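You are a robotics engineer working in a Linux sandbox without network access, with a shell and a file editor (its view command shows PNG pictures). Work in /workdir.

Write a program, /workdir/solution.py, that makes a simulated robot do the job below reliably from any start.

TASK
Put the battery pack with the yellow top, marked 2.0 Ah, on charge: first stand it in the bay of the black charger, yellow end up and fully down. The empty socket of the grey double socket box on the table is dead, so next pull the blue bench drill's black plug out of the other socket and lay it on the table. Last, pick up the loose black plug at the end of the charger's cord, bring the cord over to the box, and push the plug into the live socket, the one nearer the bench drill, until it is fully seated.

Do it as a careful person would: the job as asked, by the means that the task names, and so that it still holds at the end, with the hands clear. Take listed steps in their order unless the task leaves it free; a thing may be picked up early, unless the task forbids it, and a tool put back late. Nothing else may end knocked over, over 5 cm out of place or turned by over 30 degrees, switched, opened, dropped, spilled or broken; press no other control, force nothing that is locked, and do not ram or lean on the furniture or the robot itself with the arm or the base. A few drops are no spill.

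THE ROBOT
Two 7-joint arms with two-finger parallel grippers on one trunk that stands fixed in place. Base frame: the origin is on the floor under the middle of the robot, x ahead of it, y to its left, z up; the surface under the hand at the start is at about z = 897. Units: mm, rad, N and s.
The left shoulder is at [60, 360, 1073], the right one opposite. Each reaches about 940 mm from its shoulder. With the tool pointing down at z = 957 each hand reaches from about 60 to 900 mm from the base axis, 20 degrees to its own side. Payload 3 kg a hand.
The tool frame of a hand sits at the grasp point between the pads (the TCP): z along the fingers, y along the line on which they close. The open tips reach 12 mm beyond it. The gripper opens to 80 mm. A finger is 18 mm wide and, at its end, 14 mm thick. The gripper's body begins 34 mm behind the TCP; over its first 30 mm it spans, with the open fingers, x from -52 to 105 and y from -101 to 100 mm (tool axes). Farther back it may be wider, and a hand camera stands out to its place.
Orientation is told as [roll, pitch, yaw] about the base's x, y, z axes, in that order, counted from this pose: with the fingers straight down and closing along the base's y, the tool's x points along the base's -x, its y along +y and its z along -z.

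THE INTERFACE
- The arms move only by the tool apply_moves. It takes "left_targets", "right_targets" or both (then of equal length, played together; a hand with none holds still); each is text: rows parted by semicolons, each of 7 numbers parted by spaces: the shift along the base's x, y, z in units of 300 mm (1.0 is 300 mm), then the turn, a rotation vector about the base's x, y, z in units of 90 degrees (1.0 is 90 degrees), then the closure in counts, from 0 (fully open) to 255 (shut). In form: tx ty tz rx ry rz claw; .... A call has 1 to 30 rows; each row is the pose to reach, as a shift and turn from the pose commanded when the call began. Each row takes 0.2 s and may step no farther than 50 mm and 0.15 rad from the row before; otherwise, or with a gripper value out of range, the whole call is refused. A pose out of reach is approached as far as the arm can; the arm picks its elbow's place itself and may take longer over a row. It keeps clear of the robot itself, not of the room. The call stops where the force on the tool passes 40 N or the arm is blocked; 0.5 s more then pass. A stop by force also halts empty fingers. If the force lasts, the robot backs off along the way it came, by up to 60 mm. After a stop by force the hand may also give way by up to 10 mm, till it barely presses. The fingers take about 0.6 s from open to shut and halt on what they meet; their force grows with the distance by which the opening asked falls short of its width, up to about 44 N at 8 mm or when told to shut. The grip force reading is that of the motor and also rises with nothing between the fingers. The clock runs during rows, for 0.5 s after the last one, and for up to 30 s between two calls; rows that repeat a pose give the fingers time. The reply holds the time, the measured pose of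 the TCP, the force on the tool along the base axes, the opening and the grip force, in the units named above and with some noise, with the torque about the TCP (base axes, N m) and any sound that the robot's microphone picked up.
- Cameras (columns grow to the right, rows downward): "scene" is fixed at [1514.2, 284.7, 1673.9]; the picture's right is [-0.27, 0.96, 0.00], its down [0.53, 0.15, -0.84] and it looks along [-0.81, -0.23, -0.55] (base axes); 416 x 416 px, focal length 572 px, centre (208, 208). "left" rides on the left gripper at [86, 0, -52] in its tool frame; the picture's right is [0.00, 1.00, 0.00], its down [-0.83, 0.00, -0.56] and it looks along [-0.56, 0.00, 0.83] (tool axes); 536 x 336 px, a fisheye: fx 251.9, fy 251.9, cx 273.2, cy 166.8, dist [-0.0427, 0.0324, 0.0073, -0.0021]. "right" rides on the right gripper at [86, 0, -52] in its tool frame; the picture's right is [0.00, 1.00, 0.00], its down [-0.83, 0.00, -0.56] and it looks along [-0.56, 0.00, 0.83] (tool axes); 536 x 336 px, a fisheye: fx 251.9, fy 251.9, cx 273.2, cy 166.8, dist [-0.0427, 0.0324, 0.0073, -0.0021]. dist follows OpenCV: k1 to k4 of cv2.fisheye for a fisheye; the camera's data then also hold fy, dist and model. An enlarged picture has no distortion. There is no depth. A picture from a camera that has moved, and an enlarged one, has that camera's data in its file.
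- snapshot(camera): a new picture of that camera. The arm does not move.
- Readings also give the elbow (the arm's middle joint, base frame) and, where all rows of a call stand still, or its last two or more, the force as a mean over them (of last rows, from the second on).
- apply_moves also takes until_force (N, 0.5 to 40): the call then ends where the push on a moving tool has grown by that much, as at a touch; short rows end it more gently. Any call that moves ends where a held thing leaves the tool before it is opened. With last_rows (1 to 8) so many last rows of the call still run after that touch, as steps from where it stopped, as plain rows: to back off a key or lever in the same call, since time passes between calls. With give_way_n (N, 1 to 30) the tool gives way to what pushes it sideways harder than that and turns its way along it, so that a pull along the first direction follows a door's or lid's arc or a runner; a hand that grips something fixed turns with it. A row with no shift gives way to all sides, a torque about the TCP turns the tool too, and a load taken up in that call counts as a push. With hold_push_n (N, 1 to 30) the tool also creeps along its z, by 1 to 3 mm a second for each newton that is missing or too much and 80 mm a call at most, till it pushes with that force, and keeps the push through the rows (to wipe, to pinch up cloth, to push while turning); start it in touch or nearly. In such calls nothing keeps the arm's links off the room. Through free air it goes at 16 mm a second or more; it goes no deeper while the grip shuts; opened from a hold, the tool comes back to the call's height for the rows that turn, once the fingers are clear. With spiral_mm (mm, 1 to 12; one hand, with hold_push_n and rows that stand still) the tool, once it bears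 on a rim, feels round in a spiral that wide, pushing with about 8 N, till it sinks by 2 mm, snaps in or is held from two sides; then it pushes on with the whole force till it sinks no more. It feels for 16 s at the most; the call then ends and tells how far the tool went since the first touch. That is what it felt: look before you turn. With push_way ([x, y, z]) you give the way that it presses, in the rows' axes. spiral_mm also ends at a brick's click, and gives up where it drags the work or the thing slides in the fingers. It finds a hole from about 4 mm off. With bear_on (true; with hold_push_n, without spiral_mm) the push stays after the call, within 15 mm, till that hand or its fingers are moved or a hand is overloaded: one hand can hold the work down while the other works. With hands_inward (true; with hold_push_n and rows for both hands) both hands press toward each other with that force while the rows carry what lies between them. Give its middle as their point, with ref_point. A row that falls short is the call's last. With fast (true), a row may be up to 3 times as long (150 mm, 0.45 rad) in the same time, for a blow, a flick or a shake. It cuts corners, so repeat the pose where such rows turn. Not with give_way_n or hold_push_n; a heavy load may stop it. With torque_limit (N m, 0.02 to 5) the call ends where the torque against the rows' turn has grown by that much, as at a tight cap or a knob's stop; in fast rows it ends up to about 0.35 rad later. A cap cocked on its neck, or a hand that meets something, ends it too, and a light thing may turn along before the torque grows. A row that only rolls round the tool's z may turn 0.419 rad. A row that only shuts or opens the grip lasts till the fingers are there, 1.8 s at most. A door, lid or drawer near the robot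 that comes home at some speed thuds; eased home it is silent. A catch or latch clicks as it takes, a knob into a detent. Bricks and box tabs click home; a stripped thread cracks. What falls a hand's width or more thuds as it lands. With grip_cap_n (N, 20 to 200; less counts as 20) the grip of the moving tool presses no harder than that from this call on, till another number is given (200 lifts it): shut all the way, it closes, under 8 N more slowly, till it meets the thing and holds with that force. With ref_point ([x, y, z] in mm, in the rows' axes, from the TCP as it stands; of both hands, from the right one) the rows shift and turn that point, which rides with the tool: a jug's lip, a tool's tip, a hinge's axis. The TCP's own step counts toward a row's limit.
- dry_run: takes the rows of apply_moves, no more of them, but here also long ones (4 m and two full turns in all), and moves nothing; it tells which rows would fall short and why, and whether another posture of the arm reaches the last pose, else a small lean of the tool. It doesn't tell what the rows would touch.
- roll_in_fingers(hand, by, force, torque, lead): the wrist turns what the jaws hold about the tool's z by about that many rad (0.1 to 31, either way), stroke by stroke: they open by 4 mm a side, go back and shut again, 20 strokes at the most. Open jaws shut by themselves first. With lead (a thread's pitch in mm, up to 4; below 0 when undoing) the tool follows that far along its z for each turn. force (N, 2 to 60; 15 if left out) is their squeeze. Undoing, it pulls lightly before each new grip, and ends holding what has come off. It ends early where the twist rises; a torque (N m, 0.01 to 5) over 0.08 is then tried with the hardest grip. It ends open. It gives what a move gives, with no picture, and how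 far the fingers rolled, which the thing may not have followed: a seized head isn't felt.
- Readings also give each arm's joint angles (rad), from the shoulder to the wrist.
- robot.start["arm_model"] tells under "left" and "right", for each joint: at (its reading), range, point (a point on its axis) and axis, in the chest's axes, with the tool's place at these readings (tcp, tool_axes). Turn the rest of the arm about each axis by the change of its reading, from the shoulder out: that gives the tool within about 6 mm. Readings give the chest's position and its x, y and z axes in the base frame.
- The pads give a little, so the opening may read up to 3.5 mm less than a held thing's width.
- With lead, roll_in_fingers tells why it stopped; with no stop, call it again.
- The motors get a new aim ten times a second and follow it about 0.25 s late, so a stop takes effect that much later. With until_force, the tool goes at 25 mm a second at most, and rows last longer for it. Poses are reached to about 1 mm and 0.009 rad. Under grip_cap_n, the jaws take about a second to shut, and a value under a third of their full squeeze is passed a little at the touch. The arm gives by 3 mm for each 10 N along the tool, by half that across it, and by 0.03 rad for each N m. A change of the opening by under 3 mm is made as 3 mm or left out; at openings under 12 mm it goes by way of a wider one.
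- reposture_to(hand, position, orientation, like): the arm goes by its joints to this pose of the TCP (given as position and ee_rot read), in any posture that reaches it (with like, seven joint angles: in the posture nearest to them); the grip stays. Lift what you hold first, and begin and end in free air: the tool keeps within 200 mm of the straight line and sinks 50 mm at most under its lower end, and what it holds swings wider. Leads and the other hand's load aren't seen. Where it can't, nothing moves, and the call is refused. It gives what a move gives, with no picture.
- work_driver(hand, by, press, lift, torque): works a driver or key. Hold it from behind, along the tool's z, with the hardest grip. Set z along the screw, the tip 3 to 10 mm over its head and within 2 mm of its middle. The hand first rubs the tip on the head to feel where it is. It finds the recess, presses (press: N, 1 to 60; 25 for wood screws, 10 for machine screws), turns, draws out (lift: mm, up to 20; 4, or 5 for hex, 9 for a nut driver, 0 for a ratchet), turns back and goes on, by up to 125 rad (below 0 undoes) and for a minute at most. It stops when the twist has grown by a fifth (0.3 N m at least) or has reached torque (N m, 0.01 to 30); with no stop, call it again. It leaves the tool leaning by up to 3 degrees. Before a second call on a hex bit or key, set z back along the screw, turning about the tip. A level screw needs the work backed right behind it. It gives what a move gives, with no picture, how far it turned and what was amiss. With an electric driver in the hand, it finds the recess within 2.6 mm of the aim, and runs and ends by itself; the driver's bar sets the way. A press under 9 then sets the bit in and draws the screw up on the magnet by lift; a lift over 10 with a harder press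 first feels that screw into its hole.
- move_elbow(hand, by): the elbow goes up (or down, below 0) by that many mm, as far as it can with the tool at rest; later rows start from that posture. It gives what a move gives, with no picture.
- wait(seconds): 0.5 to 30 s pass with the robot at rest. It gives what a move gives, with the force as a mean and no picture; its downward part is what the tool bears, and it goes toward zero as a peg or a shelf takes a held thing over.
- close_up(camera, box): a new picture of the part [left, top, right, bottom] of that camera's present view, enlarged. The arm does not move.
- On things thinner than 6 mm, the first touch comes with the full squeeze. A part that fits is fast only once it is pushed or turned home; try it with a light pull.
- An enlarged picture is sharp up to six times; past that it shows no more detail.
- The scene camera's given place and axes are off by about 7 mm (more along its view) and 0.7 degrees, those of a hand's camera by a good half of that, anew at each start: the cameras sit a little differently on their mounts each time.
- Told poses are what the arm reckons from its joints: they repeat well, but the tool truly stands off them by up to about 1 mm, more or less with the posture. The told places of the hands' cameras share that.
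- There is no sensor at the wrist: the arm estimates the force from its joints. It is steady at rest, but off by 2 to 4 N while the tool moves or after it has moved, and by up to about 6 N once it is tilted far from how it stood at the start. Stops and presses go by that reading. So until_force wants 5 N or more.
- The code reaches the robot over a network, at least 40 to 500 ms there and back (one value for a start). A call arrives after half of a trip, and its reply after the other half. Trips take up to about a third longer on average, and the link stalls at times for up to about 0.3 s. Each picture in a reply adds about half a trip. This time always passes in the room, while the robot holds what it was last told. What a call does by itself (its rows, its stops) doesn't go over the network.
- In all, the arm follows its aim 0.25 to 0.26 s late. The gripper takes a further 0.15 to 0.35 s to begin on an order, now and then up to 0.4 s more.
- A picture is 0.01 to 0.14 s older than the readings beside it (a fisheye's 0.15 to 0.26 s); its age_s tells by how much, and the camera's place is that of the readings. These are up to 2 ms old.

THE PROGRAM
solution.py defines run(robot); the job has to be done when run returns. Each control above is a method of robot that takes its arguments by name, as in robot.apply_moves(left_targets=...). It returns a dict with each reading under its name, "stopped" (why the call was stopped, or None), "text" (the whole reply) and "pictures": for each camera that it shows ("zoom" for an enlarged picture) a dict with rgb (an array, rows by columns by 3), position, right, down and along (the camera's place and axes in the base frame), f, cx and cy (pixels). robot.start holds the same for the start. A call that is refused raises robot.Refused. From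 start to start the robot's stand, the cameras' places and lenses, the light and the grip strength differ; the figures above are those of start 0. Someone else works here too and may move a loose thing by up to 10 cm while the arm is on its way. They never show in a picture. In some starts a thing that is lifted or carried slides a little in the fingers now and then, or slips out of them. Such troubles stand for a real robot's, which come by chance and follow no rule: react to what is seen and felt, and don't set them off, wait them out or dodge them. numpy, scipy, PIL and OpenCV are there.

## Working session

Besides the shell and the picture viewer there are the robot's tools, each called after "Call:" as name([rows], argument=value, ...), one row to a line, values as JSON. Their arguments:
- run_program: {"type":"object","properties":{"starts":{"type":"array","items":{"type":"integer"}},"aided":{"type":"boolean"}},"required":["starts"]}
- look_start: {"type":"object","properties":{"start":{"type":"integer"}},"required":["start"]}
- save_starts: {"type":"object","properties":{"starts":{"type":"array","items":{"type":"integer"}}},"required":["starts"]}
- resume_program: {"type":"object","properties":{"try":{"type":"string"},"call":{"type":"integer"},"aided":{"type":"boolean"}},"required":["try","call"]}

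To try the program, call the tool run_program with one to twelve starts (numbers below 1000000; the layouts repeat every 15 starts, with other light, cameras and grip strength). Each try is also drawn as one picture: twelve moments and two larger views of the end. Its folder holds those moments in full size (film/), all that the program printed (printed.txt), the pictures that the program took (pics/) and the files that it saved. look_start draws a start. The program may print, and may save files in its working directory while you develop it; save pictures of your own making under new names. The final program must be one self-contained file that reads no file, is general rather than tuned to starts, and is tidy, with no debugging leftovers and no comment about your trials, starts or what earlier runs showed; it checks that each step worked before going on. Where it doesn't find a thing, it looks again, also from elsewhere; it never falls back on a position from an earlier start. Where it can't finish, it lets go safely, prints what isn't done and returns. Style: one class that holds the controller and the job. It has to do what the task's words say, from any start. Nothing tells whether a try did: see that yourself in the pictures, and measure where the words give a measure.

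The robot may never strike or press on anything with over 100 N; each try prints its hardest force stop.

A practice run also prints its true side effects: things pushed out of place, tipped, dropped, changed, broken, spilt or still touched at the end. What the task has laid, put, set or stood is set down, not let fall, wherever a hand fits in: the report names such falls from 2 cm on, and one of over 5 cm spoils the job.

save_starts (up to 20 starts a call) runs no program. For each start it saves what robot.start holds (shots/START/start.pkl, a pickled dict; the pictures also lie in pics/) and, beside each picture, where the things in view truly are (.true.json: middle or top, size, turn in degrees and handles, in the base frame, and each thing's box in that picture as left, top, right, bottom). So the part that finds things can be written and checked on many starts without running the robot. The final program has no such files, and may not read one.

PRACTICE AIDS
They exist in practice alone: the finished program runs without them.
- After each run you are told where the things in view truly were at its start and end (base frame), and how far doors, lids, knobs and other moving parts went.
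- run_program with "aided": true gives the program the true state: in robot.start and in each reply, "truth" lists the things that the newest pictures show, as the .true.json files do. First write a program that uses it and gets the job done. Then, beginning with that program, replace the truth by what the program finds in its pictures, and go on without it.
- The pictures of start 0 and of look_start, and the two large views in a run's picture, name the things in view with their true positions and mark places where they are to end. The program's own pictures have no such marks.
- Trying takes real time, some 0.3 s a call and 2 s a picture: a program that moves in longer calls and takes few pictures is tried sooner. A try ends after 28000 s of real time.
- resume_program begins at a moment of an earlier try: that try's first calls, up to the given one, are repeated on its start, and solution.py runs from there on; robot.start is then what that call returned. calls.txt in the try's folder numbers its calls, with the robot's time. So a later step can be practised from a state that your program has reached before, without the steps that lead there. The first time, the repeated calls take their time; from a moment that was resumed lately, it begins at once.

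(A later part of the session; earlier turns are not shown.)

Call:
run_program(starts=[1,2,3,4,5,6,7,8,9,10,11,12], aided=true)

```text
start 1: the program ran to its end; ended at 70 s after 33 calls; force stops 0; side effects: none; picture: runs/006_start1/film.png
truly, at the start (base frame, mm): battery pack middle [460.0, 270.0, 943.0], turned 90.0 degrees; charger bay top [630.0, 170.0, 918.0], turned 90.0 degrees; drill plug middle [750.0, -140.0, 955.0], turned -90.0 degrees; charger plug middle [483.0, -69.0, 919.0], turned 91.0 degrees; socket middle [750.0, -140.0, 940.0], turned 90.0 degrees; battery charger middle [647.0, 170.0, 922.0], turned 90.0 degrees; drill cord middle [720.0, -245.0, 966.0]; charger cord middle [486.0, 12.0, 905.0]; wooden mallet middle [640.0, -430.0, 927.0], turned 180.0 degrees; wood oil beaker middle [900.0, 290.0, 967.0], turned 99.0 degrees
truly, at the end (base frame, mm): battery pack middle [633.0, 170.0, 963.0], turned 90.0 degrees; charger bay top [630.0, 170.0, 918.0], turned 90.0 degrees; drill plug middle [668.0, -207.0, 918.0], turned -104.0 degrees; charger plug middle [750.0, -140.0, 959.0], turned -90.0 degrees; socket middle [750.0, -140.0, 940.0], turned 90.0 degrees; drill cord middle [674.0, -262.0, 969.0]; charger cord middle [526.0, 6.0, 917.0]; safety goggles middle [500.0, 650.0, 934.0], turned 90.0 degrees; battery charger middle [647.0, 170.0, 922.0], turned 90.0 degrees; wooden mallet middle [640.0, -430.0, 927.0], turned 180.0 degrees; steel parts dish middle [1130.0, -70.0, 918.0], turned 90.0 degrees; bolt middle [1095.0, 40.0, 906.0], turned 90.0 degrees; bolt middle [1123.0, 40.0, 906.0], turned 94.0 degrees; battery pack middle [1010.0, 210.0, 943.0], turned 115.0 degrees
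, 90, 0)
lift l 8.1 [459.8, 270.4, 1028.5] op 55.8 Fz -3.5   battery pack:(461, 270, 1005, 90, 0)
carry l 10.7 [630.4, 169.9, 1029.2] op 55.8 Fz -3.5   battery pack:(631, 170, 1005, 90, 0)
carry l 11.8 [630.2, 170.1, 1029.3] op 55.8 Fz -3.4   battery pack:(631, 170, 1006, 90, 0)
put l 15.2 [630.3, 169.8, 987.3] op 55.8 Fz -1.7  stopped in row 13 (left hand): the force on the tool changed by as much as was asked; the commanded pose now l battery pack:(631, 170, 964, 90, 0)
grip l 17.2 [630.3, 169.7, 987.4] op 79.8 Fz 0.5   battery pack:(633, 170, 963, 90, 1)
 l 18.8 [629.8, 169.8, 1100.0] op 79.8 Fz -0.5   
 l 21.2 [479.8, 380.2, 1149.8] op 79.8 Fz -0.5   
 r 23.7 [749.3, -139.8, 1029.9] op 80.0 Fz 0.8   
 r 25.5 [750.4, -140.1, 966.2] op 80.0 Fz 0.2   
grip r 27.6 [750.5, -140.9, 966.2] op 35.5 Fz 0.3   
pull r 30.0 [750.0, -139.1, 993.5] op 35.5 Fz -1.4 pop  drill plug:(750, -138, 982, -90, 0) charger plug:(483, -69, 919, 93, 5)
carry r 32.6 [665.1, -210.0, 994.2] op 35.5 Fz 0.1   drill plug:(665, -209, 983, -90, 0) charger plug:(478, -75, 919, 53, 9)
 r 34.3 [664.6, -210.2, 940.5] op 35.5 Fz 0.4   drill plug:(664, -209, 929, -90, 0) charger plug:(476, -76, 919, 44, 7)
 r 36.5 [665.6, -209.9, 931.0] op 35.5 Fz 1.0  stopped in row 7 (right hand): the force on the tool changed by as much as was asked; the commanded pose now l drill plug:(665, -209, 920, -90, 0) charger plug:(476, -76, 919, 44, 6)
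grip r 38.5 [665.6, -209.9, 931.1] op 54.6 Fz 1.0   drill plug:(668, -207, 918, -104, 19) charger plug:(477, -77, 919, 51, 9)
 r 40.4 [664.3, -209.9, 1050.4] op 54.6 Fz -1.0   
over r 43.4 [491.3, -89.4, 1036.7] op 79.5 Fz 1.7   
over r 46.3 [488.4, -85.7, 1007.7] op 79.5 Fz -0.1   
over r 47.5 [488.4, -85.7, 1007.7] op 79.5 Fz 0.0   
 r 49.3 [478.2, -78.4, 930.3] op 79.5 Fz 1.4   
grip r 51.4 [477.9, -78.4, 930.4] op 35.5 Fz 1.5   
lift r 52.9 [476.9, -76.9, 950.5] op 35.5 Fz -0.3   charger plug:(477, -76, 939, 51, 0)
carry r 55.9 [613.8, -108.4, 991.7] op 35.5 Fz -1.0   charger plug:(613, -108, 980, -20, 0)
carry r 58.9 [749.2, -140.5, 992.1] op 35.5 Fz -1.3   charger plug:(748, -139, 981, -89, 0)
carry r 60.1 [750.8, -140.0, 992.2] op 35.5 Fz -1.0   charger plug:(750, -139, 981, -90, 0)
 r 61.2 [749.8, -140.9, 988.8] op 35.5 Fz 0.0   charger plug:(749, -140, 977, -90, 0)
push r 65.6 [751.1, -141.1, 969.9] op 35.5 Fz 24.3   charger plug:(750, -140, 959, -90, 0)
grip r 68.7 [751.1, -141.1, 969.9] op 80.0 Fz 0.8   
 r 70.2 [750.1, -139.7, 1045.0] op 80.0 Fz 0.2

start 2: the program ran to its end; ended at 60 s after 31 calls; force stops 0; side effects: none; picture: runs/006_start2/film.png
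truly, at the start (base frame, mm): battery pack middle [460.0, 320.0, 943.0], turned 90.0 degrees; charger bay top [630.0, 220.0, 918.0], turned 90.0 degrees; drill plug middle [750.0, -90.0, 955.0], turned -90.0 degrees; charger plug middle [483.0, -19.0, 919.0], turned 91.0 degrees; socket middle [750.0, -90.0, 940.0], turned 90.0 degrees; drill cord middle [720.0, -194.0, 966.0]; battery charger middle [647.0, 220.0, 922.0], turned 90.0 degrees; wooden mallet middle [640.0, -380.0, 927.0], turned -180.0 degrees; charger cord middle [486.0, 62.0, 905.0]
truly, at the end (base frame, mm): battery pack middle [617.0, 219.0, 967.0], turned 90.0 degrees; charger bay top [631.0, 220.0, 918.0], turned 90.0 degrees; drill plug middle [667.0, -157.0, 918.0], turned -103.0 degrees; charger plug middle [520.0, -45.0, 919.0], turned 32.0 degrees; socket middle [750.0, -90.0, 940.0], turned 90.0 degrees; drill cord middle [673.0, -213.0, 969.0]; battery charger middle [649.0, 220.0, 922.0], turned 90.0 degrees; charger cord middle [471.0, 45.0, 905.0]; wooden mallet middle [640.0, -380.0, 927.0], turned -180.0 degrees; safety goggles middle [500.0, 700.0, 934.0], turned 90.0 degrees; steel parts dish middle [1130.0, -20.0, 918.0], turned 90.0 degrees; bolt middle [1095.0, 90.0, 906.0], turned 90.0 degrees; bolt middle [1123.0, 90.0, 906.0], turned 94.0 degrees
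.7 [523.2, 335.0, 967.6] op 55.9 Fz 1.0   battery pack:(550, 336, 943, 93, 0)
lift l 8.2 [523.3, 334.5, 1028.8] op 55.9 Fz -1.9   battery pack:(551, 336, 1004, 93, 0)
carry l 11.0 [630.1, 219.9, 1029.5] op 55.9 Fz -0.6   battery pack:(649, 220, 993, 89, 0) battery charger:(648, 220, 922, 90, 0)
carry l 12.1 [631.1, 220.1, 1029.3] op 55.9 Fz 0.1   battery pack:(650, 220, 993, 89, 0)
put l 13.5 [631.1, 220.1, 1029.1] op 55.9 Fz 0.3  stopped in row 3 (left hand): the force on the tool changed by as much as was asked; the commanded pose now li 
grip l 15.3 [631.2, 220.0, 1029.1] op 79.9 Fz 0.2   battery pack:(617, 219, 967, 90, 70) battery charger:(649, 220, 922, 90, 0)
 l 16.7 [630.1, 220.1, 1099.9] op 79.9 Fz 1.1   
 l 18.8 [480.4, 379.9, 1149.6] op 79.9 Fz 1.1   
 r 21.3 [750.0, -90.3, 1029.5] op 79.9 Fz -1.9   
 r 23.0 [749.9, -90.2, 966.5] op 79.9 Fz -0.1   
grip r 25.3 [749.8, -89.9, 966.6] op 35.5 Fz -0.2   
pull r 27.6 [750.4, -90.1, 993.9] op 35.5 Fz -2.4 pop  drill plug:(751, -90, 982, -90, 0) charger plug:(483, -19, 919, 93, 5)
carry r 30.1 [664.9, -160.4, 994.0] op 35.5 Fz -2.1   drill plug:(665, -160, 982, -90, 0) charger plug:(480, -25, 919, 51, 14)
 r 31.8 [665.1, -160.0, 940.5] op 35.5 Fz -0.5   drill plug:(665, -160, 929, -90, 0) charger plug:(479, -31, 918, 38, 25)
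 r 34.0 [665.2, -159.8, 931.1] op 35.5 Fz -0.4  stopped in row 8 (right hand): the force on the tool changed by as much as was asked; the commanded pose now l drill plug:(665, -160, 919, -90, 0) charger plug:(478, -31, 918, 37, 23)
grip r 35.9 [665.2, -159.9, 931.2] op 54.8 Fz -1.0   drill plug:(666, -157, 918, -103, 19) charger plug:(479, -31, 918, 43, 22)
 r 37.8 [664.6, -159.9, 1050.1] op 54.8 Fz -0.3   
over r 40.5 [509.2, -64.1, 1029.7] op 79.5 Fz -0.9   
over r 43.4 [502.4, -55.8, 1000.6] op 79.5 Fz -1.2   
over r 44.5 [502.5, -55.8, 1002.0] op 79.5 Fz -1.1   
 r 46.2 [481.3, -33.5, 927.6] op 79.5 Fz -0.5   
grip r 48.5 [481.3, -33.5, 927.6] op 35.5 Fz -0.3   
lift r 50.1 [479.2, -30.6, 950.4] op 35.5 Fz -1.5   drill plug:(667, -157, 918, -103, 20) charger plug:(479, -31, 940, 43, 0)
carry r 51.9 [566.9, -50.9, 976.5] op 0.0 Fz 1.5  stopped in row 6 (right hand): the held thing left the tool; the commanded pose is now the measured one charger plug:(520, -45, 919, 32, 9)
carry r 55.4 [749.6, -89.8, 991.9] op 0.0 Fz -2.7   
carry r 56.5 [750.6, -90.1, 991.9] op 0.0 Fz -1.0   
grip r 58.6 [750.6, -90.1, 991.8] op 79.9 Fz -0.9   
 r 59.9 [749.0, -89.9, 1060.4] op 79.9 Fz -2.5

start 3: the program ran to its end; ended at 70 s after 33 calls; force stops 0; side effects: none; picture: runs/006_start3/film.png
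truly, at the start (base frame, mm): battery pack middle [510.0, 270.0, 943.0], turned 90.0 degrees; charger bay top [680.0, 170.0, 918.0], turned 90.0 degrees; drill plug middle [800.0, -140.0, 955.0], turned -90.0 degrees; charger plug middle [533.0, -69.0, 919.0], turned 91.0 degrees; socket middle [800.0, -140.0, 940.0], turned 90.0 degrees; wooden mallet middle [690.0, -430.0, 927.0], turned 180.0 degrees; drill cord middle [770.0, -245.0, 966.0]; battery charger middle [697.0, 170.0, 922.0], turned 90.0 degrees; charger cord middle [536.0, 12.0, 905.0]; wood oil beaker middle [950.0, 290.0, 967.0], turned 99.0 degrees; brush pot middle [940.0, 430.0, 952.0], turned 114.0 degrees
truly, at the end (base frame, mm): battery pack middle [681.0, 170.0, 963.0], turned 90.0 degrees; charger bay top [680.0, 170.0, 918.0], turned 90.0 degrees; drill plug middle [717.0, -208.0, 918.0], turned -103.0 degrees; charger plug middle [800.0, -140.0, 959.0], turned -90.0 degrees; socket middle [800.0, -140.0, 940.0], turned 90.0 degrees; drill cord middle [722.0, -264.0, 969.0]; charger cord middle [577.0, 5.0, 917.0]; battery charger middle [697.0, 170.0, 922.0], turned 90.0 degrees; safety goggles middle [550.0, 650.0, 934.0], turned 90.0 degrees; wooden mallet middle [690.0, -430.0, 927.0], turned 180.0 degrees; steel parts dish middle [1180.0, -70.0, 918.0], turned 90.0 degrees; bolt middle [1145.0, 40.0, 906.0], turned 90.0 degrees; bolt middle [1173.0, 40.0, 906.0], turned 94.0 degrees; battery pack middle [1060.0, 210.0, 943.0], turned 115.0 degrees
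z -0.6   
grip l 6.4 [510.5, 270.1, 966.7] op 55.9 Fz -0.3   
lift l 7.9 [509.6, 270.1, 1028.8] op 55.9 Fz -3.3   battery pack:(509, 271, 1005, 90, 0)
carry l 10.4 [680.1, 170.3, 1028.4] op 55.9 Fz -2.6   battery pack:(680, 171, 1005, 90, 0)
carry l 11.5 [680.1, 170.1, 1029.5] op 55.9 Fz -2.0   battery pack:(680, 171, 1006, 90, 0)
put l 14.8 [680.6, 170.3, 987.4] op 55.9 Fz 5.4   battery pack:(680, 171, 964, 90, 0)
grip l 17.1 [680.6, 170.3, 987.5] op 79.8 Fz -0.6   battery pack:(681, 170, 963, 90, 1)
 l 18.6 [679.3, 169.7, 1095.6] op 79.8 Fz -0.6   
 l 21.1 [479.4, 379.7, 1149.6] op 79.8 Fz -0.3   
 r 24.0 [800.1, -139.8, 1029.7] op 80.0 Fz 0.0   
 r 25.7 [799.8, -140.2, 966.1] op 80.0 Fz -1.6   
grip r 28.4 [799.7, -139.6, 966.1] op 35.6 Fz -1.4   
pull r 30.7 [799.8, -140.6, 994.4] op 35.6 Fz -2.1 pop  drill plug:(800, -141, 983, -90, 0) charger plug:(533, -69, 919, 93, 5)
carry r 33.2 [715.7, -210.3, 993.6] op 35.6 Fz -1.2   drill plug:(716, -211, 982, -90, 0) charger plug:(530, -75, 919, 52, 14)
 r 34.9 [715.2, -210.2, 940.3] op 35.6 Fz -1.0   drill plug:(715, -211, 929, -90, 0) charger plug:(529, -81, 918, 39, 25)
 r 37.2 [715.3, -209.9, 931.0] op 35.6 Fz -0.4  stopped in row 8 (right hand): the force on the tool changed by as much as was asked; the commanded pose now l drill plug:(716, -210, 920, -90, 0) charger plug:(528, -81, 918, 37, 23)
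grip r 38.9 [714.4, -209.9, 931.0] op 54.5 Fz -1.7   drill plug:(717, -208, 918, -103, 19) charger plug:(528, -81, 918, 44, 22)
 r 40.9 [714.9, -209.9, 1050.2] op 54.5 Fz -1.5   
over r 43.6 [559.6, -112.8, 1028.4] op 79.6 Fz -0.9   
over r 46.5 [551.2, -105.9, 1001.6] op 79.6 Fz -1.6   
over r 47.6 [551.1, -104.8, 1001.5] op 79.6 Fz -1.7   
 r 49.3 [530.9, -83.9, 928.6] op 79.6 Fz -1.2   
grip r 51.8 [531.0, -83.9, 928.6] op 35.6 Fz -1.1   
lift r 53.3 [528.5, -80.8, 950.0] op 35.6 Fz -0.5   drill plug:(717, -208, 918, -103, 20) charger plug:(529, -81, 938, 43, 1)
carry r 56.0 [663.8, -110.5, 991.6] op 35.6 Fz -1.7   charger plug:(664, -111, 980, -23, 0)
carry r 59.1 [799.9, -140.9, 992.0] op 35.6 Fz -1.5   charger plug:(800, -141, 981, -90, 1)
carry r 60.2 [799.5, -139.8, 992.6] op 35.6 Fz -2.0   charger plug:(800, -140, 981, -90, 1)
 r 61.3 [800.1, -139.4, 988.5] op 35.6 Fz -1.8   charger plug:(800, -140, 977, -90, 0)
push r 65.6 [799.3, -139.5, 970.1] op 35.6 Fz 22.1   charger plug:(800, -140, 959, -90, 1)
grip r 68.8 [799.5, -139.4, 970.2] op 80.0 Fz 0.7   
 r 70.3 [799.9, -140.3, 1045.6] op 80.0 Fz -1.1

start 4: the program ran to its end; ended at 69 s after 33 calls; force stops 0; side effects: none; picture: runs/006_start4/film.png
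truly, at the start (base frame, mm): battery pack middle [460.0, 270.0, 943.0], turned 90.0 degrees; charger bay top [630.0, 170.0, 918.0], turned 90.0 degrees; drill plug middle [750.0, -140.0, 955.0], turned -90.0 degrees; charger plug middle [483.0, -69.0, 919.0], turned 91.0 degrees; socket middle [750.0, -140.0, 940.0], turned 90.0 degrees; drill cord middle [720.0, -244.0, 966.0]; battery charger middle [647.0, 170.0, 922.0], turned 90.0 degrees; wooden mallet middle [640.0, -430.0, 927.0], turned -180.0 degrees; charger cord middle [486.0, 12.0, 905.0]
truly, at the end (base frame, mm): battery pack middle [632.0, 170.0, 963.0], turned 90.0 degrees; charger bay top [630.0, 170.0, 918.0], turned 90.0 degrees; drill plug middle [666.0, -208.0, 918.0], turned -103.0 degrees; charger plug middle [750.0, -140.0, 955.0], turned -90.0 degrees; socket middle [750.0, -140.0, 940.0], turned 90.0 degrees; drill cord middle [672.0, -263.0, 969.0]; charger cord middle [527.0, 5.0, 916.0]; safety goggles middle [500.0, 650.0, 934.0], turned 90.0 degrees; battery charger middle [647.0, 170.0, 922.0], turned 90.0 degrees; wooden mallet middle [640.0, -430.0, 927.0], turned -180.0 degrees; steel parts dish middle [1130.0, -70.0, 918.0], turned 90.0 degrees; bolt middle [1095.0, 40.0, 906.0], turned 90.0 degrees; bolt middle [1123.0, 40.0, 906.0], turned 94.0 degrees; battery pack middle [1010.0, 210.0, 943.0], turned 115.0 degrees
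8.2 [460.4, 270.1, 1028.9] op 55.8 Fz -3.6   battery pack:(461, 270, 1005, 90, 0)
carry l 10.7 [630.3, 169.7, 1028.8] op 55.8 Fz -2.7   battery pack:(631, 170, 1005, 90, 0)
carry l 11.9 [630.1, 170.0, 1029.0] op 55.8 Fz -2.5   
put l 15.3 [629.6, 170.3, 987.8] op 55.8 Fz -1.7  stopped in row 13 (left hand): the force on the tool changed by as much as was asked; the commanded pose now l battery pack:(630, 170, 964, 90, 0)
grip l 17.2 [629.7, 170.2, 987.9] op 79.9 Fz 0.2   battery pack:(632, 170, 963, 90, 1)
 l 18.7 [630.3, 170.4, 1100.2] op 79.9 Fz 0.9   
 l 21.3 [479.7, 380.0, 1149.8] op 79.9 Fz -0.5   
 r 23.9 [749.5, -139.7, 1029.8] op 79.9 Fz 0.8   
 r 25.7 [750.9, -140.2, 966.3] op 79.9 Fz 0.4   
grip r 27.6 [750.8, -140.1, 966.2] op 35.7 Fz 0.4   
pull r 29.9 [749.5, -139.4, 993.8] op 35.7 Fz -1.0 pop  drill plug:(749, -139, 982, -90, 0) charger plug:(482, -69, 919, 92, 5)
carry r 32.5 [665.4, -210.8, 994.4] op 35.7 Fz -0.8   drill plug:(665, -210, 983, -90, 0) charger plug:(480, -75, 919, 51, 14)
 r 34.2 [664.6, -209.3, 939.5] op 35.7 Fz -0.4   drill plug:(664, -209, 928, -90, 0) charger plug:(479, -81, 918, 38, 25)
 r 36.3 [665.6, -210.2, 930.6] op 35.7 Fz 0.2  stopped in row 7 (right hand): the force on the tool changed by as much as was asked; the commanded pose now l drill plug:(665, -210, 920, -90, 0)
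grip r 38.2 [664.9, -210.5, 931.0] op 54.7 Fz 0.9   drill plug:(666, -208, 918, -103, 19) charger plug:(479, -81, 918, 43, 22)
 r 40.2 [664.5, -210.2, 1049.9] op 54.7 Fz -0.3   
over r 42.9 [510.0, -113.5, 1029.1] op 79.6 Fz 0.3   
over r 45.8 [502.1, -105.3, 1001.6] op 79.6 Fz 0.0   
over r 47.0 [502.8, -106.4, 1000.6] op 79.6 Fz -0.3   
 r 48.7 [481.1, -83.5, 929.0] op 79.6 Fz 0.2   
grip r 50.6 [481.1, -83.6, 929.0] op 35.7 Fz 0.1   
lift r 52.1 [478.8, -80.7, 950.2] op 35.7 Fz -1.6   drill plug:(666, -208, 918, -103, 20) charger plug:(480, -81, 939, 43, 0)
carry r 55.0 [614.7, -111.3, 991.4] op 35.7 Fz -1.0   charger plug:(614, -112, 980, -23, 1)
carry r 57.7 [749.7, -139.6, 992.0] op 35.7 Fz -0.5   charger plug:(748, -139, 980, -89, 0)
carry r 58.8 [750.2, -139.6, 992.2] op 35.7 Fz -0.6   charger plug:(749, -139, 980, -89, 0)
 r 59.9 [751.8, -140.4, 989.1] op 35.7 Fz -1.2   charger plug:(750, -140, 978, -89, 0)
push r 64.5 [751.2, -140.5, 966.3] op 35.7 Fz 18.1 snap  charger plug:(750, -140, 955, -90, 1)
grip r 67.6 [751.2, -140.4, 966.2] op 79.9 Fz 0.6   charger plug:(750, -140, 955, -90, 0)
 r 69.2 [749.6, -140.7, 1049.0] op 79.9 Fz -0.7

start 5: the program ran to its end; ended at 69 s after 33 calls; force stops 0; side effects: none; picture: runs/006_start5/film.png
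truly, at the start (base frame, mm): battery pack middle [460.0, 320.0, 943.0], turned 90.0 degrees; charger bay top [630.0, 220.0, 918.0], turned 90.0 degrees; drill plug middle [750.0, -90.0, 955.0], turned -90.0 degrees; charger plug middle [483.0, -19.0, 919.0], turned 91.0 degrees; socket middle [750.0, -90.0, 940.0], turned 90.0 degrees; battery charger middle [647.0, 220.0, 922.0], turned 90.0 degrees; charger cord middle [486.0, 62.0, 905.0]; drill cord middle [720.0, -194.0, 966.0]; wooden mallet middle [640.0, -380.0, 927.0], turned -180.0 degrees
truly, at the end (base frame, mm): battery pack middle [644.0, 217.0, 967.0], turned 90.0 degrees; charger bay top [630.0, 220.0, 918.0], turned 90.0 degrees; drill plug middle [668.0, -158.0, 918.0], turned -105.0 degrees; charger plug middle [750.0, -90.0, 955.0], turned -90.0 degrees; socket middle [750.0, -90.0, 940.0], turned 90.0 degrees; drill cord middle [673.0, -211.0, 969.0]; charger cord middle [527.0, 55.0, 916.0]; battery charger middle [647.0, 220.0, 922.0], turned 90.0 degrees; wooden mallet middle [640.0, -380.0, 927.0], turned -180.0 degrees; safety goggles middle [500.0, 700.0, 934.0], turned 90.0 degrees; steel parts dish middle [1130.0, -20.0, 918.0], turned 90.0 degrees; bolt middle [1095.0, 90.0, 906.0], turned 90.0 degrees; bolt middle [1123.0, 90.0, 906.0], turned 94.0 degrees; battery pack middle [1010.0, 260.0, 943.0], turned 115.0 degrees
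80.1 Fz 1.6   
grip l 6.9 [460.0, 319.6, 966.7] op 55.9 Fz 1.5   
lift l 8.5 [459.5, 319.9, 1029.0] op 55.9 Fz -1.9   battery pack:(459, 320, 1005, 90, 0)
carry l 11.5 [630.9, 219.6, 1029.8] op 57.2 Fz 1.4   battery pack:(624, 220, 993, 86, 0)
carry l 12.7 [630.2, 219.7, 1030.1] op 57.2 Fz 3.7   
put l 14.2 [630.4, 220.2, 1029.3] op 57.0 Fz 0.2  stopped in row 3 (left hand): the force on the tool changed by as much as was asked; the commanded pose now li battery pack:(623, 221, 993, 86, 1)
grip l 16.1 [629.0, 220.0, 1029.3] op 80.1 Fz -0.2   battery pack:(644, 217, 967, 90, 63)
 l 17.5 [630.1, 220.1, 1100.1] op 80.1 Fz 0.1   
 l 19.9 [479.9, 379.8, 1150.1] op 80.1 Fz -0.4   
 r 22.6 [749.7, -90.8, 1029.2] op 80.1 Fz 0.9   
 r 24.4 [749.9, -89.9, 966.7] op 80.1 Fz 3.1   
grip r 26.5 [749.9, -90.0, 966.7] op 35.6 Fz 3.0   
pull r 28.9 [750.4, -89.9, 993.8] op 35.6 Fz 1.4 pop  drill plug:(751, -89, 982, -90, 0) charger plug:(483, -19, 919, 93, 5)
carry r 31.4 [664.8, -160.0, 994.0] op 35.6 Fz 1.2   drill plug:(665, -159, 982, -90, 0) charger plug:(478, -25, 919, 52, 9)
 r 33.2 [665.4, -160.0, 940.4] op 35.6 Fz 1.8   drill plug:(666, -159, 929, -90, 0) charger plug:(476, -26, 919, 44, 7)
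 r 35.3 [664.9, -159.9, 931.3] op 35.6 Fz 3.7  stopped in row 7 (right hand): the force on the tool changed by as much as was asked; the commanded pose now l drill plug:(665, -160, 919, -90, 0) charger plug:(475, -26, 919, 43, 5)
grip r 37.3 [664.9, -159.9, 931.3] op 54.6 Fz 3.6   drill plug:(668, -158, 918, -105, 20) charger plug:(477, -27, 919, 50, 9)
 r 39.3 [664.6, -159.9, 1049.9] op 54.6 Fz 2.5   
over r 42.3 [491.7, -39.3, 1037.3] op 79.6 Fz 1.5   
over r 45.2 [487.8, -36.4, 1008.4] op 79.6 Fz 2.0   
over r 46.4 [487.9, -36.1, 1007.5] op 79.6 Fz 2.1   
 r 48.3 [478.3, -27.7, 930.0] op 79.6 Fz 0.8   
grip r 50.3 [478.2, -27.7, 930.1] op 35.6 Fz 0.9   
lift r 51.6 [477.1, -26.8, 949.8] op 35.6 Fz 0.0   charger plug:(477, -27, 939, 49, 1)
carry r 54.6 [613.7, -58.4, 992.0] op 35.6 Fz 2.5   charger plug:(613, -58, 981, -19, 1)
carry r 57.5 [749.9, -89.8, 991.6] op 35.6 Fz 3.3   charger plug:(749, -89, 981, -89, 0)
carry r 58.7 [749.9, -89.8, 992.7] op 35.6 Fz 3.0   charger plug:(749, -89, 982, -90, 1)
 r 59.9 [750.5, -91.5, 989.0] op 35.6 Fz 3.1   charger plug:(750, -91, 978, -90, 0)
push r 64.4 [750.9, -90.3, 965.6] op 35.6 Fz 20.8 snap  charger plug:(750, -90, 955, -90, 0)
grip r 67.6 [750.9, -90.3, 965.6] op 79.9 Fz 3.1   
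 r 69.2 [750.2, -90.5, 1049.7] op 79.9 Fz 1.7

start 6: the program ran to its end; ended at 66 s after 33 calls; force stops 0; side effects: none; picture: runs/006_start6/film.png
truly, at the start (base frame, mm): battery pack middle [510.0, 270.0, 943.0], turned 90.0 degrees; charger bay top [680.0, 170.0, 918.0], turned 90.0 degrees; drill plug middle [800.0, -140.0, 955.0], turned -90.0 degrees; charger plug middle [533.0, -69.0, 919.0], turned 91.0 degrees; socket middle [800.0, -140.0, 940.0], turned 90.0 degrees; charger cord middle [536.0, 12.0, 905.0]; battery charger middle [697.0, 170.0, 922.0], turned 90.0 degrees; drill cord middle [770.0, -245.0, 966.0]; wooden mallet middle [690.0, -430.0, 927.0], turned 180.0 degrees
truly, at the end (base frame, mm): battery pack middle [682.0, 170.0, 963.0], turned 90.0 degrees; charger bay top [680.0, 170.0, 918.0], turned 90.0 degrees; drill plug middle [718.0, -208.0, 918.0], turned -104.0 degrees; charger plug middle [800.0, -140.0, 959.0], turned -90.0 degrees; socket middle [800.0, -140.0, 940.0], turned 90.0 degrees; drill cord middle [723.0, -262.0, 969.0]; charger cord middle [577.0, 5.0, 917.0]; battery charger middle [697.0, 170.0, 922.0], turned 90.0 degrees; safety goggles middle [550.0, 650.0, 934.0], turned 90.0 degrees; wooden mallet middle [690.0, -430.0, 927.0], turned 180.0 degrees; steel parts dish middle [1180.0, -70.0, 918.0], turned 90.0 degrees; bolt middle [1145.0, 40.0, 906.0], turned 90.0 degrees; bolt middle [1173.0, 40.0, 906.0], turned 94.0 degrees; battery pack middle [1060.0, 210.0, 943.0], turned 115.0 degrees
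p l 5.8 [509.8, 269.9, 966.5] op 55.6 Fz 3.6   
lift l 7.2 [510.0, 270.4, 1029.4] op 56.0 Fz -0.6   battery pack:(510, 270, 1006, 90, 0)
carry l 9.6 [680.0, 170.0, 1029.1] op 56.0 Fz -0.9   battery pack:(680, 170, 1005, 90, 0)
carry l 10.5 [679.9, 170.1, 1028.7] op 56.0 Fz -1.0   
put l 13.8 [680.5, 170.0, 986.9] op 56.0 Fz 2.4  stopped in row 13 (left hand): the force on the tool changed by as much as was asked; the commanded pose now l battery pack:(681, 170, 964, 90, 0)
grip l 15.5 [680.5, 170.0, 986.9] op 80.0 Fz 2.9   battery pack:(682, 170, 963, 90, 1)
 l 16.9 [680.1, 169.6, 1100.6] op 80.0 Fz 0.9   
 l 19.4 [479.6, 380.1, 1148.5] op 80.0 Fz 2.3   
 r 22.7 [799.7, -139.8, 1030.0] op 80.0 Fz 1.0   
 r 25.1 [800.3, -140.6, 965.7] op 80.0 Fz 2.2   
grip r 27.0 [800.3, -140.2, 965.9] op 35.6 Fz 2.2   
pull r 29.4 [800.3, -140.5, 994.3] op 35.6 Fz -1.0 pop  drill plug:(800, -140, 983, -90, 0) charger plug:(533, -69, 919, 93, 5)
carry r 31.8 [715.0, -209.8, 993.8] op 35.6 Fz 0.6   drill plug:(715, -210, 983, -90, 0) charger plug:(528, -75, 919, 53, 8)
 r 33.3 [715.3, -210.3, 940.4] op 35.6 Fz -0.1   drill plug:(715, -210, 929, -90, 0) charger plug:(526, -76, 919, 44, 7)
 r 35.4 [714.8, -209.3, 930.5] op 35.6 Fz 1.7  stopped in row 8 (right hand): the force on the tool changed by as much as was asked; the commanded pose now l drill plug:(714, -209, 920, -90, 0) charger plug:(525, -76, 919, 43, 6)
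grip r 37.2 [714.8, -209.3, 930.6] op 54.4 Fz 1.3   drill plug:(718, -208, 918, -104, 19) charger plug:(527, -77, 919, 50, 10)
 r 38.9 [714.3, -210.2, 1049.9] op 54.4 Fz 0.0   
over r 41.7 [543.5, -90.3, 1037.4] op 79.6 Fz 0.2   
over r 44.5 [538.9, -87.2, 1006.9] op 79.6 Fz 2.0   
over r 45.4 [539.2, -87.2, 1008.2] op 79.6 Fz 0.4   
 r 47.0 [528.6, -78.0, 929.5] op 79.6 Fz -0.2   
grip r 49.0 [528.6, -78.0, 929.5] op 35.6 Fz -0.2   
lift r 50.2 [526.9, -77.1, 950.6] op 35.6 Fz -0.6   charger plug:(527, -78, 940, 51, 0)
carry r 52.9 [663.0, -109.0, 991.1] op 35.6 Fz 0.8   charger plug:(662, -109, 981, -19, 1)
carry r 55.7 [799.6, -139.1, 991.8] op 35.6 Fz -0.7   charger plug:(799, -139, 981, -89, 0)
carry r 56.6 [800.7, -140.2, 992.1] op 35.6 Fz 0.1   charger plug:(800, -140, 981, -89, 0)
 r 57.6 [800.6, -140.4, 989.7] op 35.6 Fz 0.5   charger plug:(800, -140, 979, -89, 1)
push r 62.0 [800.4, -139.7, 969.4] op 35.6 Fz 23.4   charger plug:(800, -140, 959, -90, 0)
grip r 64.8 [800.5, -139.7, 969.4] op 79.6 Fz 1.2   
 r 66.3 [800.1, -140.4, 1045.6] op 79.6 Fz -0.1

start 7: the program ran to its end; ended at 62 s after 32 calls; force stops 0; side effects: charger plug was not pressed home; picture: runs/006_start7/film.png
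truly, at the start (base frame, mm): battery pack middle [460.0, 270.0, 943.0], turned 90.0 degrees; charger bay top [630.0, 170.0, 918.0], turned 90.0 degrees; drill plug middle [750.0, -140.0, 955.0], turned -90.0 degrees; charger plug middle [483.0, -69.0, 919.0], turned 91.0 degrees; socket middle [750.0, -140.0, 940.0], turned 90.0 degrees; battery charger middle [647.0, 170.0, 922.0], turned 90.0 degrees; wood oil beaker middle [900.0, 290.0, 967.0], turned 99.0 degrees; drill cord middle [720.0, -244.0, 966.0]; brush pot middle [890.0, 430.0, 952.0], turned 114.0 degrees; charger cord middle [486.0, 12.0, 905.0]; wooden mallet middle [640.0, -430.0, 927.0], turned -180.0 degrees; safety goggles middle [500.0, 650.0, 934.0], turned 90.0 degrees
truly, at the end (base frame, mm): battery pack middle [459.0, 276.0, 943.0], turned 86.0 degrees; charger bay top [630.0, 170.0, 918.0], turned 90.0 degrees; drill plug middle [670.0, -207.0, 919.0], turned -108.0 degrees; charger plug middle [656.0, -80.0, 917.0], turned 17.0 degrees; socket middle [750.0, -140.0, 940.0], turned 90.0 degrees; drill cord middle [675.0, -258.0, 968.0]; charger cord middle [550.0, -17.0, 917.0]; safety goggles middle [500.0, 650.0, 934.0], turned 90.0 degrees; battery charger middle [647.0, 170.0, 922.0], turned 90.0 degrees; wooden mallet middle [640.0, -430.0, 927.0], turned -180.0 degrees; steel parts dish middle [1130.0, -70.0, 918.0], turned 90.0 degrees; bolt middle [1095.0, 40.0, 906.0], turned 90.0 degrees; bolt middle [1123.0, 40.0, 906.0], turned 94.0 degrees
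1028.6] op 46.0 Fz 0.6  stopped in row 4 (left hand): the held thing left the tool; the commanded pose is now the measured one battery pack:(459, 276, 943, 86, 0)
carry l 10.3 [630.0, 169.5, 1028.6] op 0.0 Fz 0.7   
carry l 11.4 [629.8, 169.8, 1029.0] op 0.0 Fz 0.4   
grip l 13.7 [630.0, 170.7, 1029.6] op 80.0 Fz -1.2   
 l 14.9 [629.7, 169.8, 1100.2] op 80.0 Fz -0.1   
 l 17.2 [480.1, 380.2, 1149.4] op 80.0 Fz -1.0   
 r 20.0 [749.5, -140.0, 1029.4] op 80.0 Fz 1.2   
 r 21.7 [750.0, -139.8, 966.2] op 80.0 Fz -0.6   
grip r 24.0 [750.0, -139.1, 966.5] op 35.5 Fz -1.5   
pull r 26.3 [750.6, -141.5, 993.3] op 35.5 Fz -1.3 pop  drill plug:(751, -142, 982, -90, 0) charger plug:(483, -69, 919, 92, 5)
carry r 28.7 [665.3, -209.6, 994.5] op 36.7 Fz -0.5   drill plug:(671, -211, 978, -95, 7) charger plug:(481, -75, 918, 53, 22)
 r 30.4 [664.8, -209.4, 939.7] op 36.7 Fz 0.3   drill plug:(670, -211, 923, -94, 7) charger plug:(477, -79, 918, 38, 22)
 r 32.2 [665.0, -209.7, 935.9] op 36.7 Fz -0.4  stopped in row 5 (right hand): the force on the tool changed by as much as was asked; the commanded pose now l drill plug:(670, -211, 919, -94, 6) charger plug:(476, -78, 918, 37, 19)
grip r 33.8 [665.0, -209.6, 935.9] op 54.6 Fz -0.8   drill plug:(670, -208, 919, -106, 18) charger plug:(477, -79, 918, 44, 23)
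 r 35.7 [664.3, -210.0, 1050.5] op 54.6 Fz -1.8   
over r 38.6 [509.5, -113.0, 1028.3] op 80.0 Fz -1.7   
over r 41.5 [501.9, -104.3, 1000.4] op 80.0 Fz -1.5   
over r 42.5 [501.9, -104.3, 1000.3] op 80.0 Fz -1.7   
 r 44.2 [479.1, -82.5, 929.1] op 80.0 Fz -1.3   
grip r 46.3 [479.1, -82.2, 928.1] op 35.9 Fz -1.3   charger plug:(476, -80, 918, 44, 23)
lift r 48.0 [477.1, -78.3, 950.9] op 35.5 Fz -1.0   charger plug:(478, -79, 940, 44, 0)
carry r 50.6 [613.7, -110.1, 991.6] op 35.5 Fz -1.3   charger plug:(616, -108, 969, -22, 21)
carry r 53.5 [749.8, -140.0, 991.9] op 35.5 Fz 0.1   charger plug:(739, -141, 972, -90, 23)
carry r 54.6 [749.8, -140.2, 991.9] op 35.5 Fz 0.2   charger plug:(739, -141, 972, -91, 23)
 r 55.7 [760.9, -139.1, 991.9] op 35.5 Fz 2.9   charger plug:(750, -140, 972, -90, 23)
push r 59.1 [766.3, -138.8, 985.9] op 35.5 Fz -1.5  stopped in row 14 (right hand): the force on the tool changed by as much as was asked; the commanded pose now  charger plug:(751, -140, 971, -90, 41)
grip r 61.0 [765.9, -138.5, 986.6] op 80.0 Fz -1.1   drill plug:(670, -207, 919, -108, 16) charger plug:(656, -80, 917, 17, 26)
 r 62.3 [750.5, -140.9, 1060.6] op 80.0 Fz -0.5

start 8: the program ran to its end; ended at 63 s after 32 calls; force stops 0; side effects: none; picture: runs/006_start8/film.png
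truly, at the start (base frame, mm): battery pack middle [460.0, 320.0, 943.0], turned 90.0 degrees; charger bay top [630.0, 220.0, 918.0], turned 90.0 degrees; drill plug middle [750.0, -90.0, 955.0], turned -90.0 degrees; charger plug middle [483.0, -19.0, 919.0], turned 91.0 degrees; socket middle [750.0, -90.0, 940.0], turned 90.0 degrees; drill cord middle [720.0, -194.0, 966.0]; battery charger middle [647.0, 220.0, 922.0], turned 90.0 degrees; wooden mallet middle [640.0, -380.0, 927.0], turned -180.0 degrees; charger cord middle [486.0, 62.0, 905.0]; safety goggles middle [500.0, 700.0, 934.0], turned 90.0 degrees; wood oil beaker middle [900.0, 340.0, 967.0], turned 99.0 degrees
truly, at the end (base frame, mm): battery pack middle [459.0, 319.0, 943.0], turned 90.0 degrees; charger bay top [630.0, 220.0, 918.0], turned 90.0 degrees; drill plug middle [670.0, -159.0, 919.0], turned -107.0 degrees; charger plug middle [750.0, -90.0, 959.0], turned -90.0 degrees; socket middle [750.0, -90.0, 940.0], turned 90.0 degrees; drill cord middle [675.0, -207.0, 968.0]; charger cord middle [527.0, 56.0, 917.0]; battery charger middle [647.0, 220.0, 922.0], turned 90.0 degrees; wooden mallet middle [640.0, -380.0, 927.0], turned -180.0 degrees; safety goggles middle [500.0, 700.0, 934.0], turned 90.0 degrees; steel parts dish middle [1130.0, -20.0, 918.0], turned 90.0 degrees; bolt middle [1095.0, 90.0, 906.0], turned 90.0 degrees; bolt middle [1123.0, 90.0, 906.0], turned 94.0 degrees; battery pack middle [1010.0, 260.0, 943.0], turned 115.0 degrees
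r l 2.9 [459.9, 320.6, 1039.6] op 80.0 Fz 0.8   
 l 4.3 [460.3, 319.9, 967.3] op 80.0 Fz 1.1   
grip l 6.2 [460.2, 320.0, 967.4] op 55.8 Fz 1.0   
lift l 7.7 [459.7, 320.2, 1030.2] op 56.2 Fz -0.1   battery pack:(459, 319, 944, 90, 0)
carry l 8.3 [465.2, 316.0, 1029.2] op 11.6 Fz -0.3  stopped in row 1 (left hand): the held thing left the tool; the commanded pose is now the measured one battery pack:(459, 319, 943, 90, 0)
carry l 10.8 [629.7, 220.3, 1029.2] op 0.0 Fz -0.9   
grip l 13.0 [629.9, 220.2, 1029.3] op 80.0 Fz -0.5   
 l 14.3 [629.7, 219.7, 1099.6] op 80.0 Fz -1.6   
 l 16.3 [479.8, 379.7, 1149.6] op 80.0 Fz -1.5   
 r 18.2 [750.2, -89.6, 1029.7] op 80.0 Fz -0.2   
 r 19.8 [750.4, -90.7, 965.8] op 80.0 Fz 0.9   
grip r 21.9 [750.4, -89.9, 966.0] op 35.6 Fz 1.1   drill plug:(750, -90, 955, -90, 1)
pull r 24.5 [750.1, -90.8, 993.8] op 35.6 Fz -1.6 pop  drill plug:(750, -91, 983, -90, 1) charger plug:(483, -19, 919, 93, 5)
carry r 27.5 [664.7, -159.6, 994.4] op 35.6 Fz -0.7   drill plug:(671, -160, 976, -91, 6) charger plug:(481, -25, 918, 53, 21)
 r 29.1 [664.8, -160.5, 939.6] op 35.6 Fz -0.9   drill plug:(671, -161, 921, -92, 6) charger plug:(478, -30, 917, 39, 27)
 r 30.4 [665.1, -160.1, 938.2] op 35.6 Fz -0.1  stopped in row 3 (right hand): the force on the tool changed by as much as was asked; the commanded pose now l drill plug:(671, -161, 919, -92, 6)
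grip r 32.1 [665.1, -160.1, 938.2] op 54.4 Fz -0.4   drill plug:(670, -159, 919, -107, 17) charger plug:(478, -29, 918, 44, 23)
 r 34.0 [664.3, -160.6, 1050.0] op 54.4 Fz -0.5   
over r 36.6 [511.0, -62.4, 1028.3] op 80.0 Fz -1.2   
over r 39.5 [502.7, -53.9, 1000.6] op 80.0 Fz 0.4   
over r 40.6 [502.8, -55.2, 1000.8] op 80.0 Fz -0.2   
 r 42.2 [480.0, -31.6, 928.0] op 80.0 Fz -0.6   
grip r 44.5 [480.0, -31.6, 928.1] op 35.6 Fz -0.6   
lift r 46.1 [478.7, -28.4, 950.1] op 35.6 Fz -1.6   charger plug:(479, -29, 939, 45, 1)
carry r 49.0 [613.9, -59.5, 992.3] op 35.6 Fz -1.1   charger plug:(613, -61, 982, -22, 0)
carry r 51.9 [749.5, -90.4, 991.1] op 35.6 Fz -0.3   charger plug:(749, -90, 981, -89, 1)
carry r 52.9 [750.6, -90.5, 992.7] op 35.6 Fz -1.1   charger plug:(749, -90, 982, -89, 1)
 r 54.0 [751.5, -89.8, 989.2] op 35.6 Fz -1.2   charger plug:(750, -90, 978, -89, 1)
push r 58.5 [751.0, -89.8, 969.3] op 35.6 Fz 22.9   charger plug:(750, -90, 959, -90, 1)
grip r 61.4 [751.2, -89.9, 969.2] op 80.0 Fz 0.3   charger plug:(750, -90, 959, -90, 0)
 r 62.9 [750.2, -91.0, 1045.5] op 80.0 Fz -1.3

start 9: the program ran to its end; ended at 69 s after 33 calls; force stops 0; side effects: none; picture: runs/006_start9/film.png
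truly, at the start (base frame, mm): battery pack middle [510.0, 270.0, 943.0], turned 90.0 degrees; charger bay top [680.0, 170.0, 918.0], turned 90.0 degrees; drill plug middle [800.0, -140.0, 955.0], turned -90.0 degrees; charger plug middle [533.0, -69.0, 919.0], turned 91.0 degrees; socket middle [800.0, -140.0, 940.0], turned 90.0 degrees; drill cord middle [770.0, -245.0, 966.0]; battery charger middle [697.0, 170.0, 922.0], turned 90.0 degrees; wooden mallet middle [690.0, -430.0, 927.0], turned 180.0 degrees; charger cord middle [536.0, 12.0, 905.0]; wood oil beaker middle [950.0, 290.0, 967.0], turned 99.0 degrees
truly, at the end (base frame, mm): battery pack middle [682.0, 170.0, 963.0], turned 90.0 degrees; charger bay top [680.0, 170.0, 918.0], turned 90.0 degrees; drill plug middle [717.0, -207.0, 918.0], turned -103.0 degrees; charger plug middle [800.0, -140.0, 959.0], turned -90.0 degrees; socket middle [800.0, -140.0, 940.0], turned 90.0 degrees; drill cord middle [723.0, -264.0, 969.0]; charger cord middle [576.0, 6.0, 917.0]; battery charger middle [697.0, 170.0, 922.0], turned 90.0 degrees; safety goggles middle [550.0, 650.0, 934.0], turned 90.0 degrees; wooden mallet middle [690.0, -430.0, 927.0], turned 180.0 degrees; steel parts dish middle [1180.0, -70.0, 918.0], turned 90.0 degrees; bolt middle [1145.0, 40.0, 906.0], turned 90.0 degrees; bolt middle [1173.0, 40.0, 906.0], turned 94.0 degrees; battery pack middle [1060.0, 210.0, 943.0], turned 115.0 degrees
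 Fz -2.4   battery pack:(511, 271, 1004, 90, 0)
carry l 10.6 [679.9, 169.8, 1028.8] op 55.9 Fz -2.7   battery pack:(680, 170, 1004, 90, 0)
carry l 11.7 [680.2, 169.3, 1029.0] op 55.9 Fz -3.2   battery pack:(681, 169, 1005, 90, 0)
put l 15.1 [680.2, 170.4, 987.8] op 55.9 Fz -2.6  stopped in row 13 (left hand): the force on the tool changed by as much as was asked; the commanded pose now l battery pack:(681, 170, 964, 90, 0)
grip l 17.0 [680.2, 170.3, 987.8] op 79.8 Fz -0.6   battery pack:(682, 170, 963, 90, 1)
 l 18.5 [680.2, 170.6, 1100.2] op 79.8 Fz -1.5   
 l 21.0 [479.5, 379.3, 1150.1] op 79.8 Fz -0.3   
 r 23.6 [800.1, -139.9, 1030.3] op 80.0 Fz 0.4   
 r 25.3 [800.0, -140.4, 965.6] op 80.0 Fz -0.2   
grip r 27.4 [799.8, -140.0, 965.5] op 35.6 Fz -0.3   
pull r 29.9 [800.4, -140.2, 993.8] op 35.6 Fz -2.1 pop  drill plug:(801, -140, 983, -90, 0) charger plug:(533, -69, 919, 93, 5)
carry r 32.5 [714.5, -210.7, 994.8] op 35.6 Fz -1.4   drill plug:(715, -211, 984, -90, 0) charger plug:(530, -75, 919, 51, 13)
 r 34.2 [715.0, -209.2, 939.7] op 35.6 Fz -1.0   drill plug:(715, -209, 929, -90, 0) charger plug:(529, -81, 918, 38, 24)
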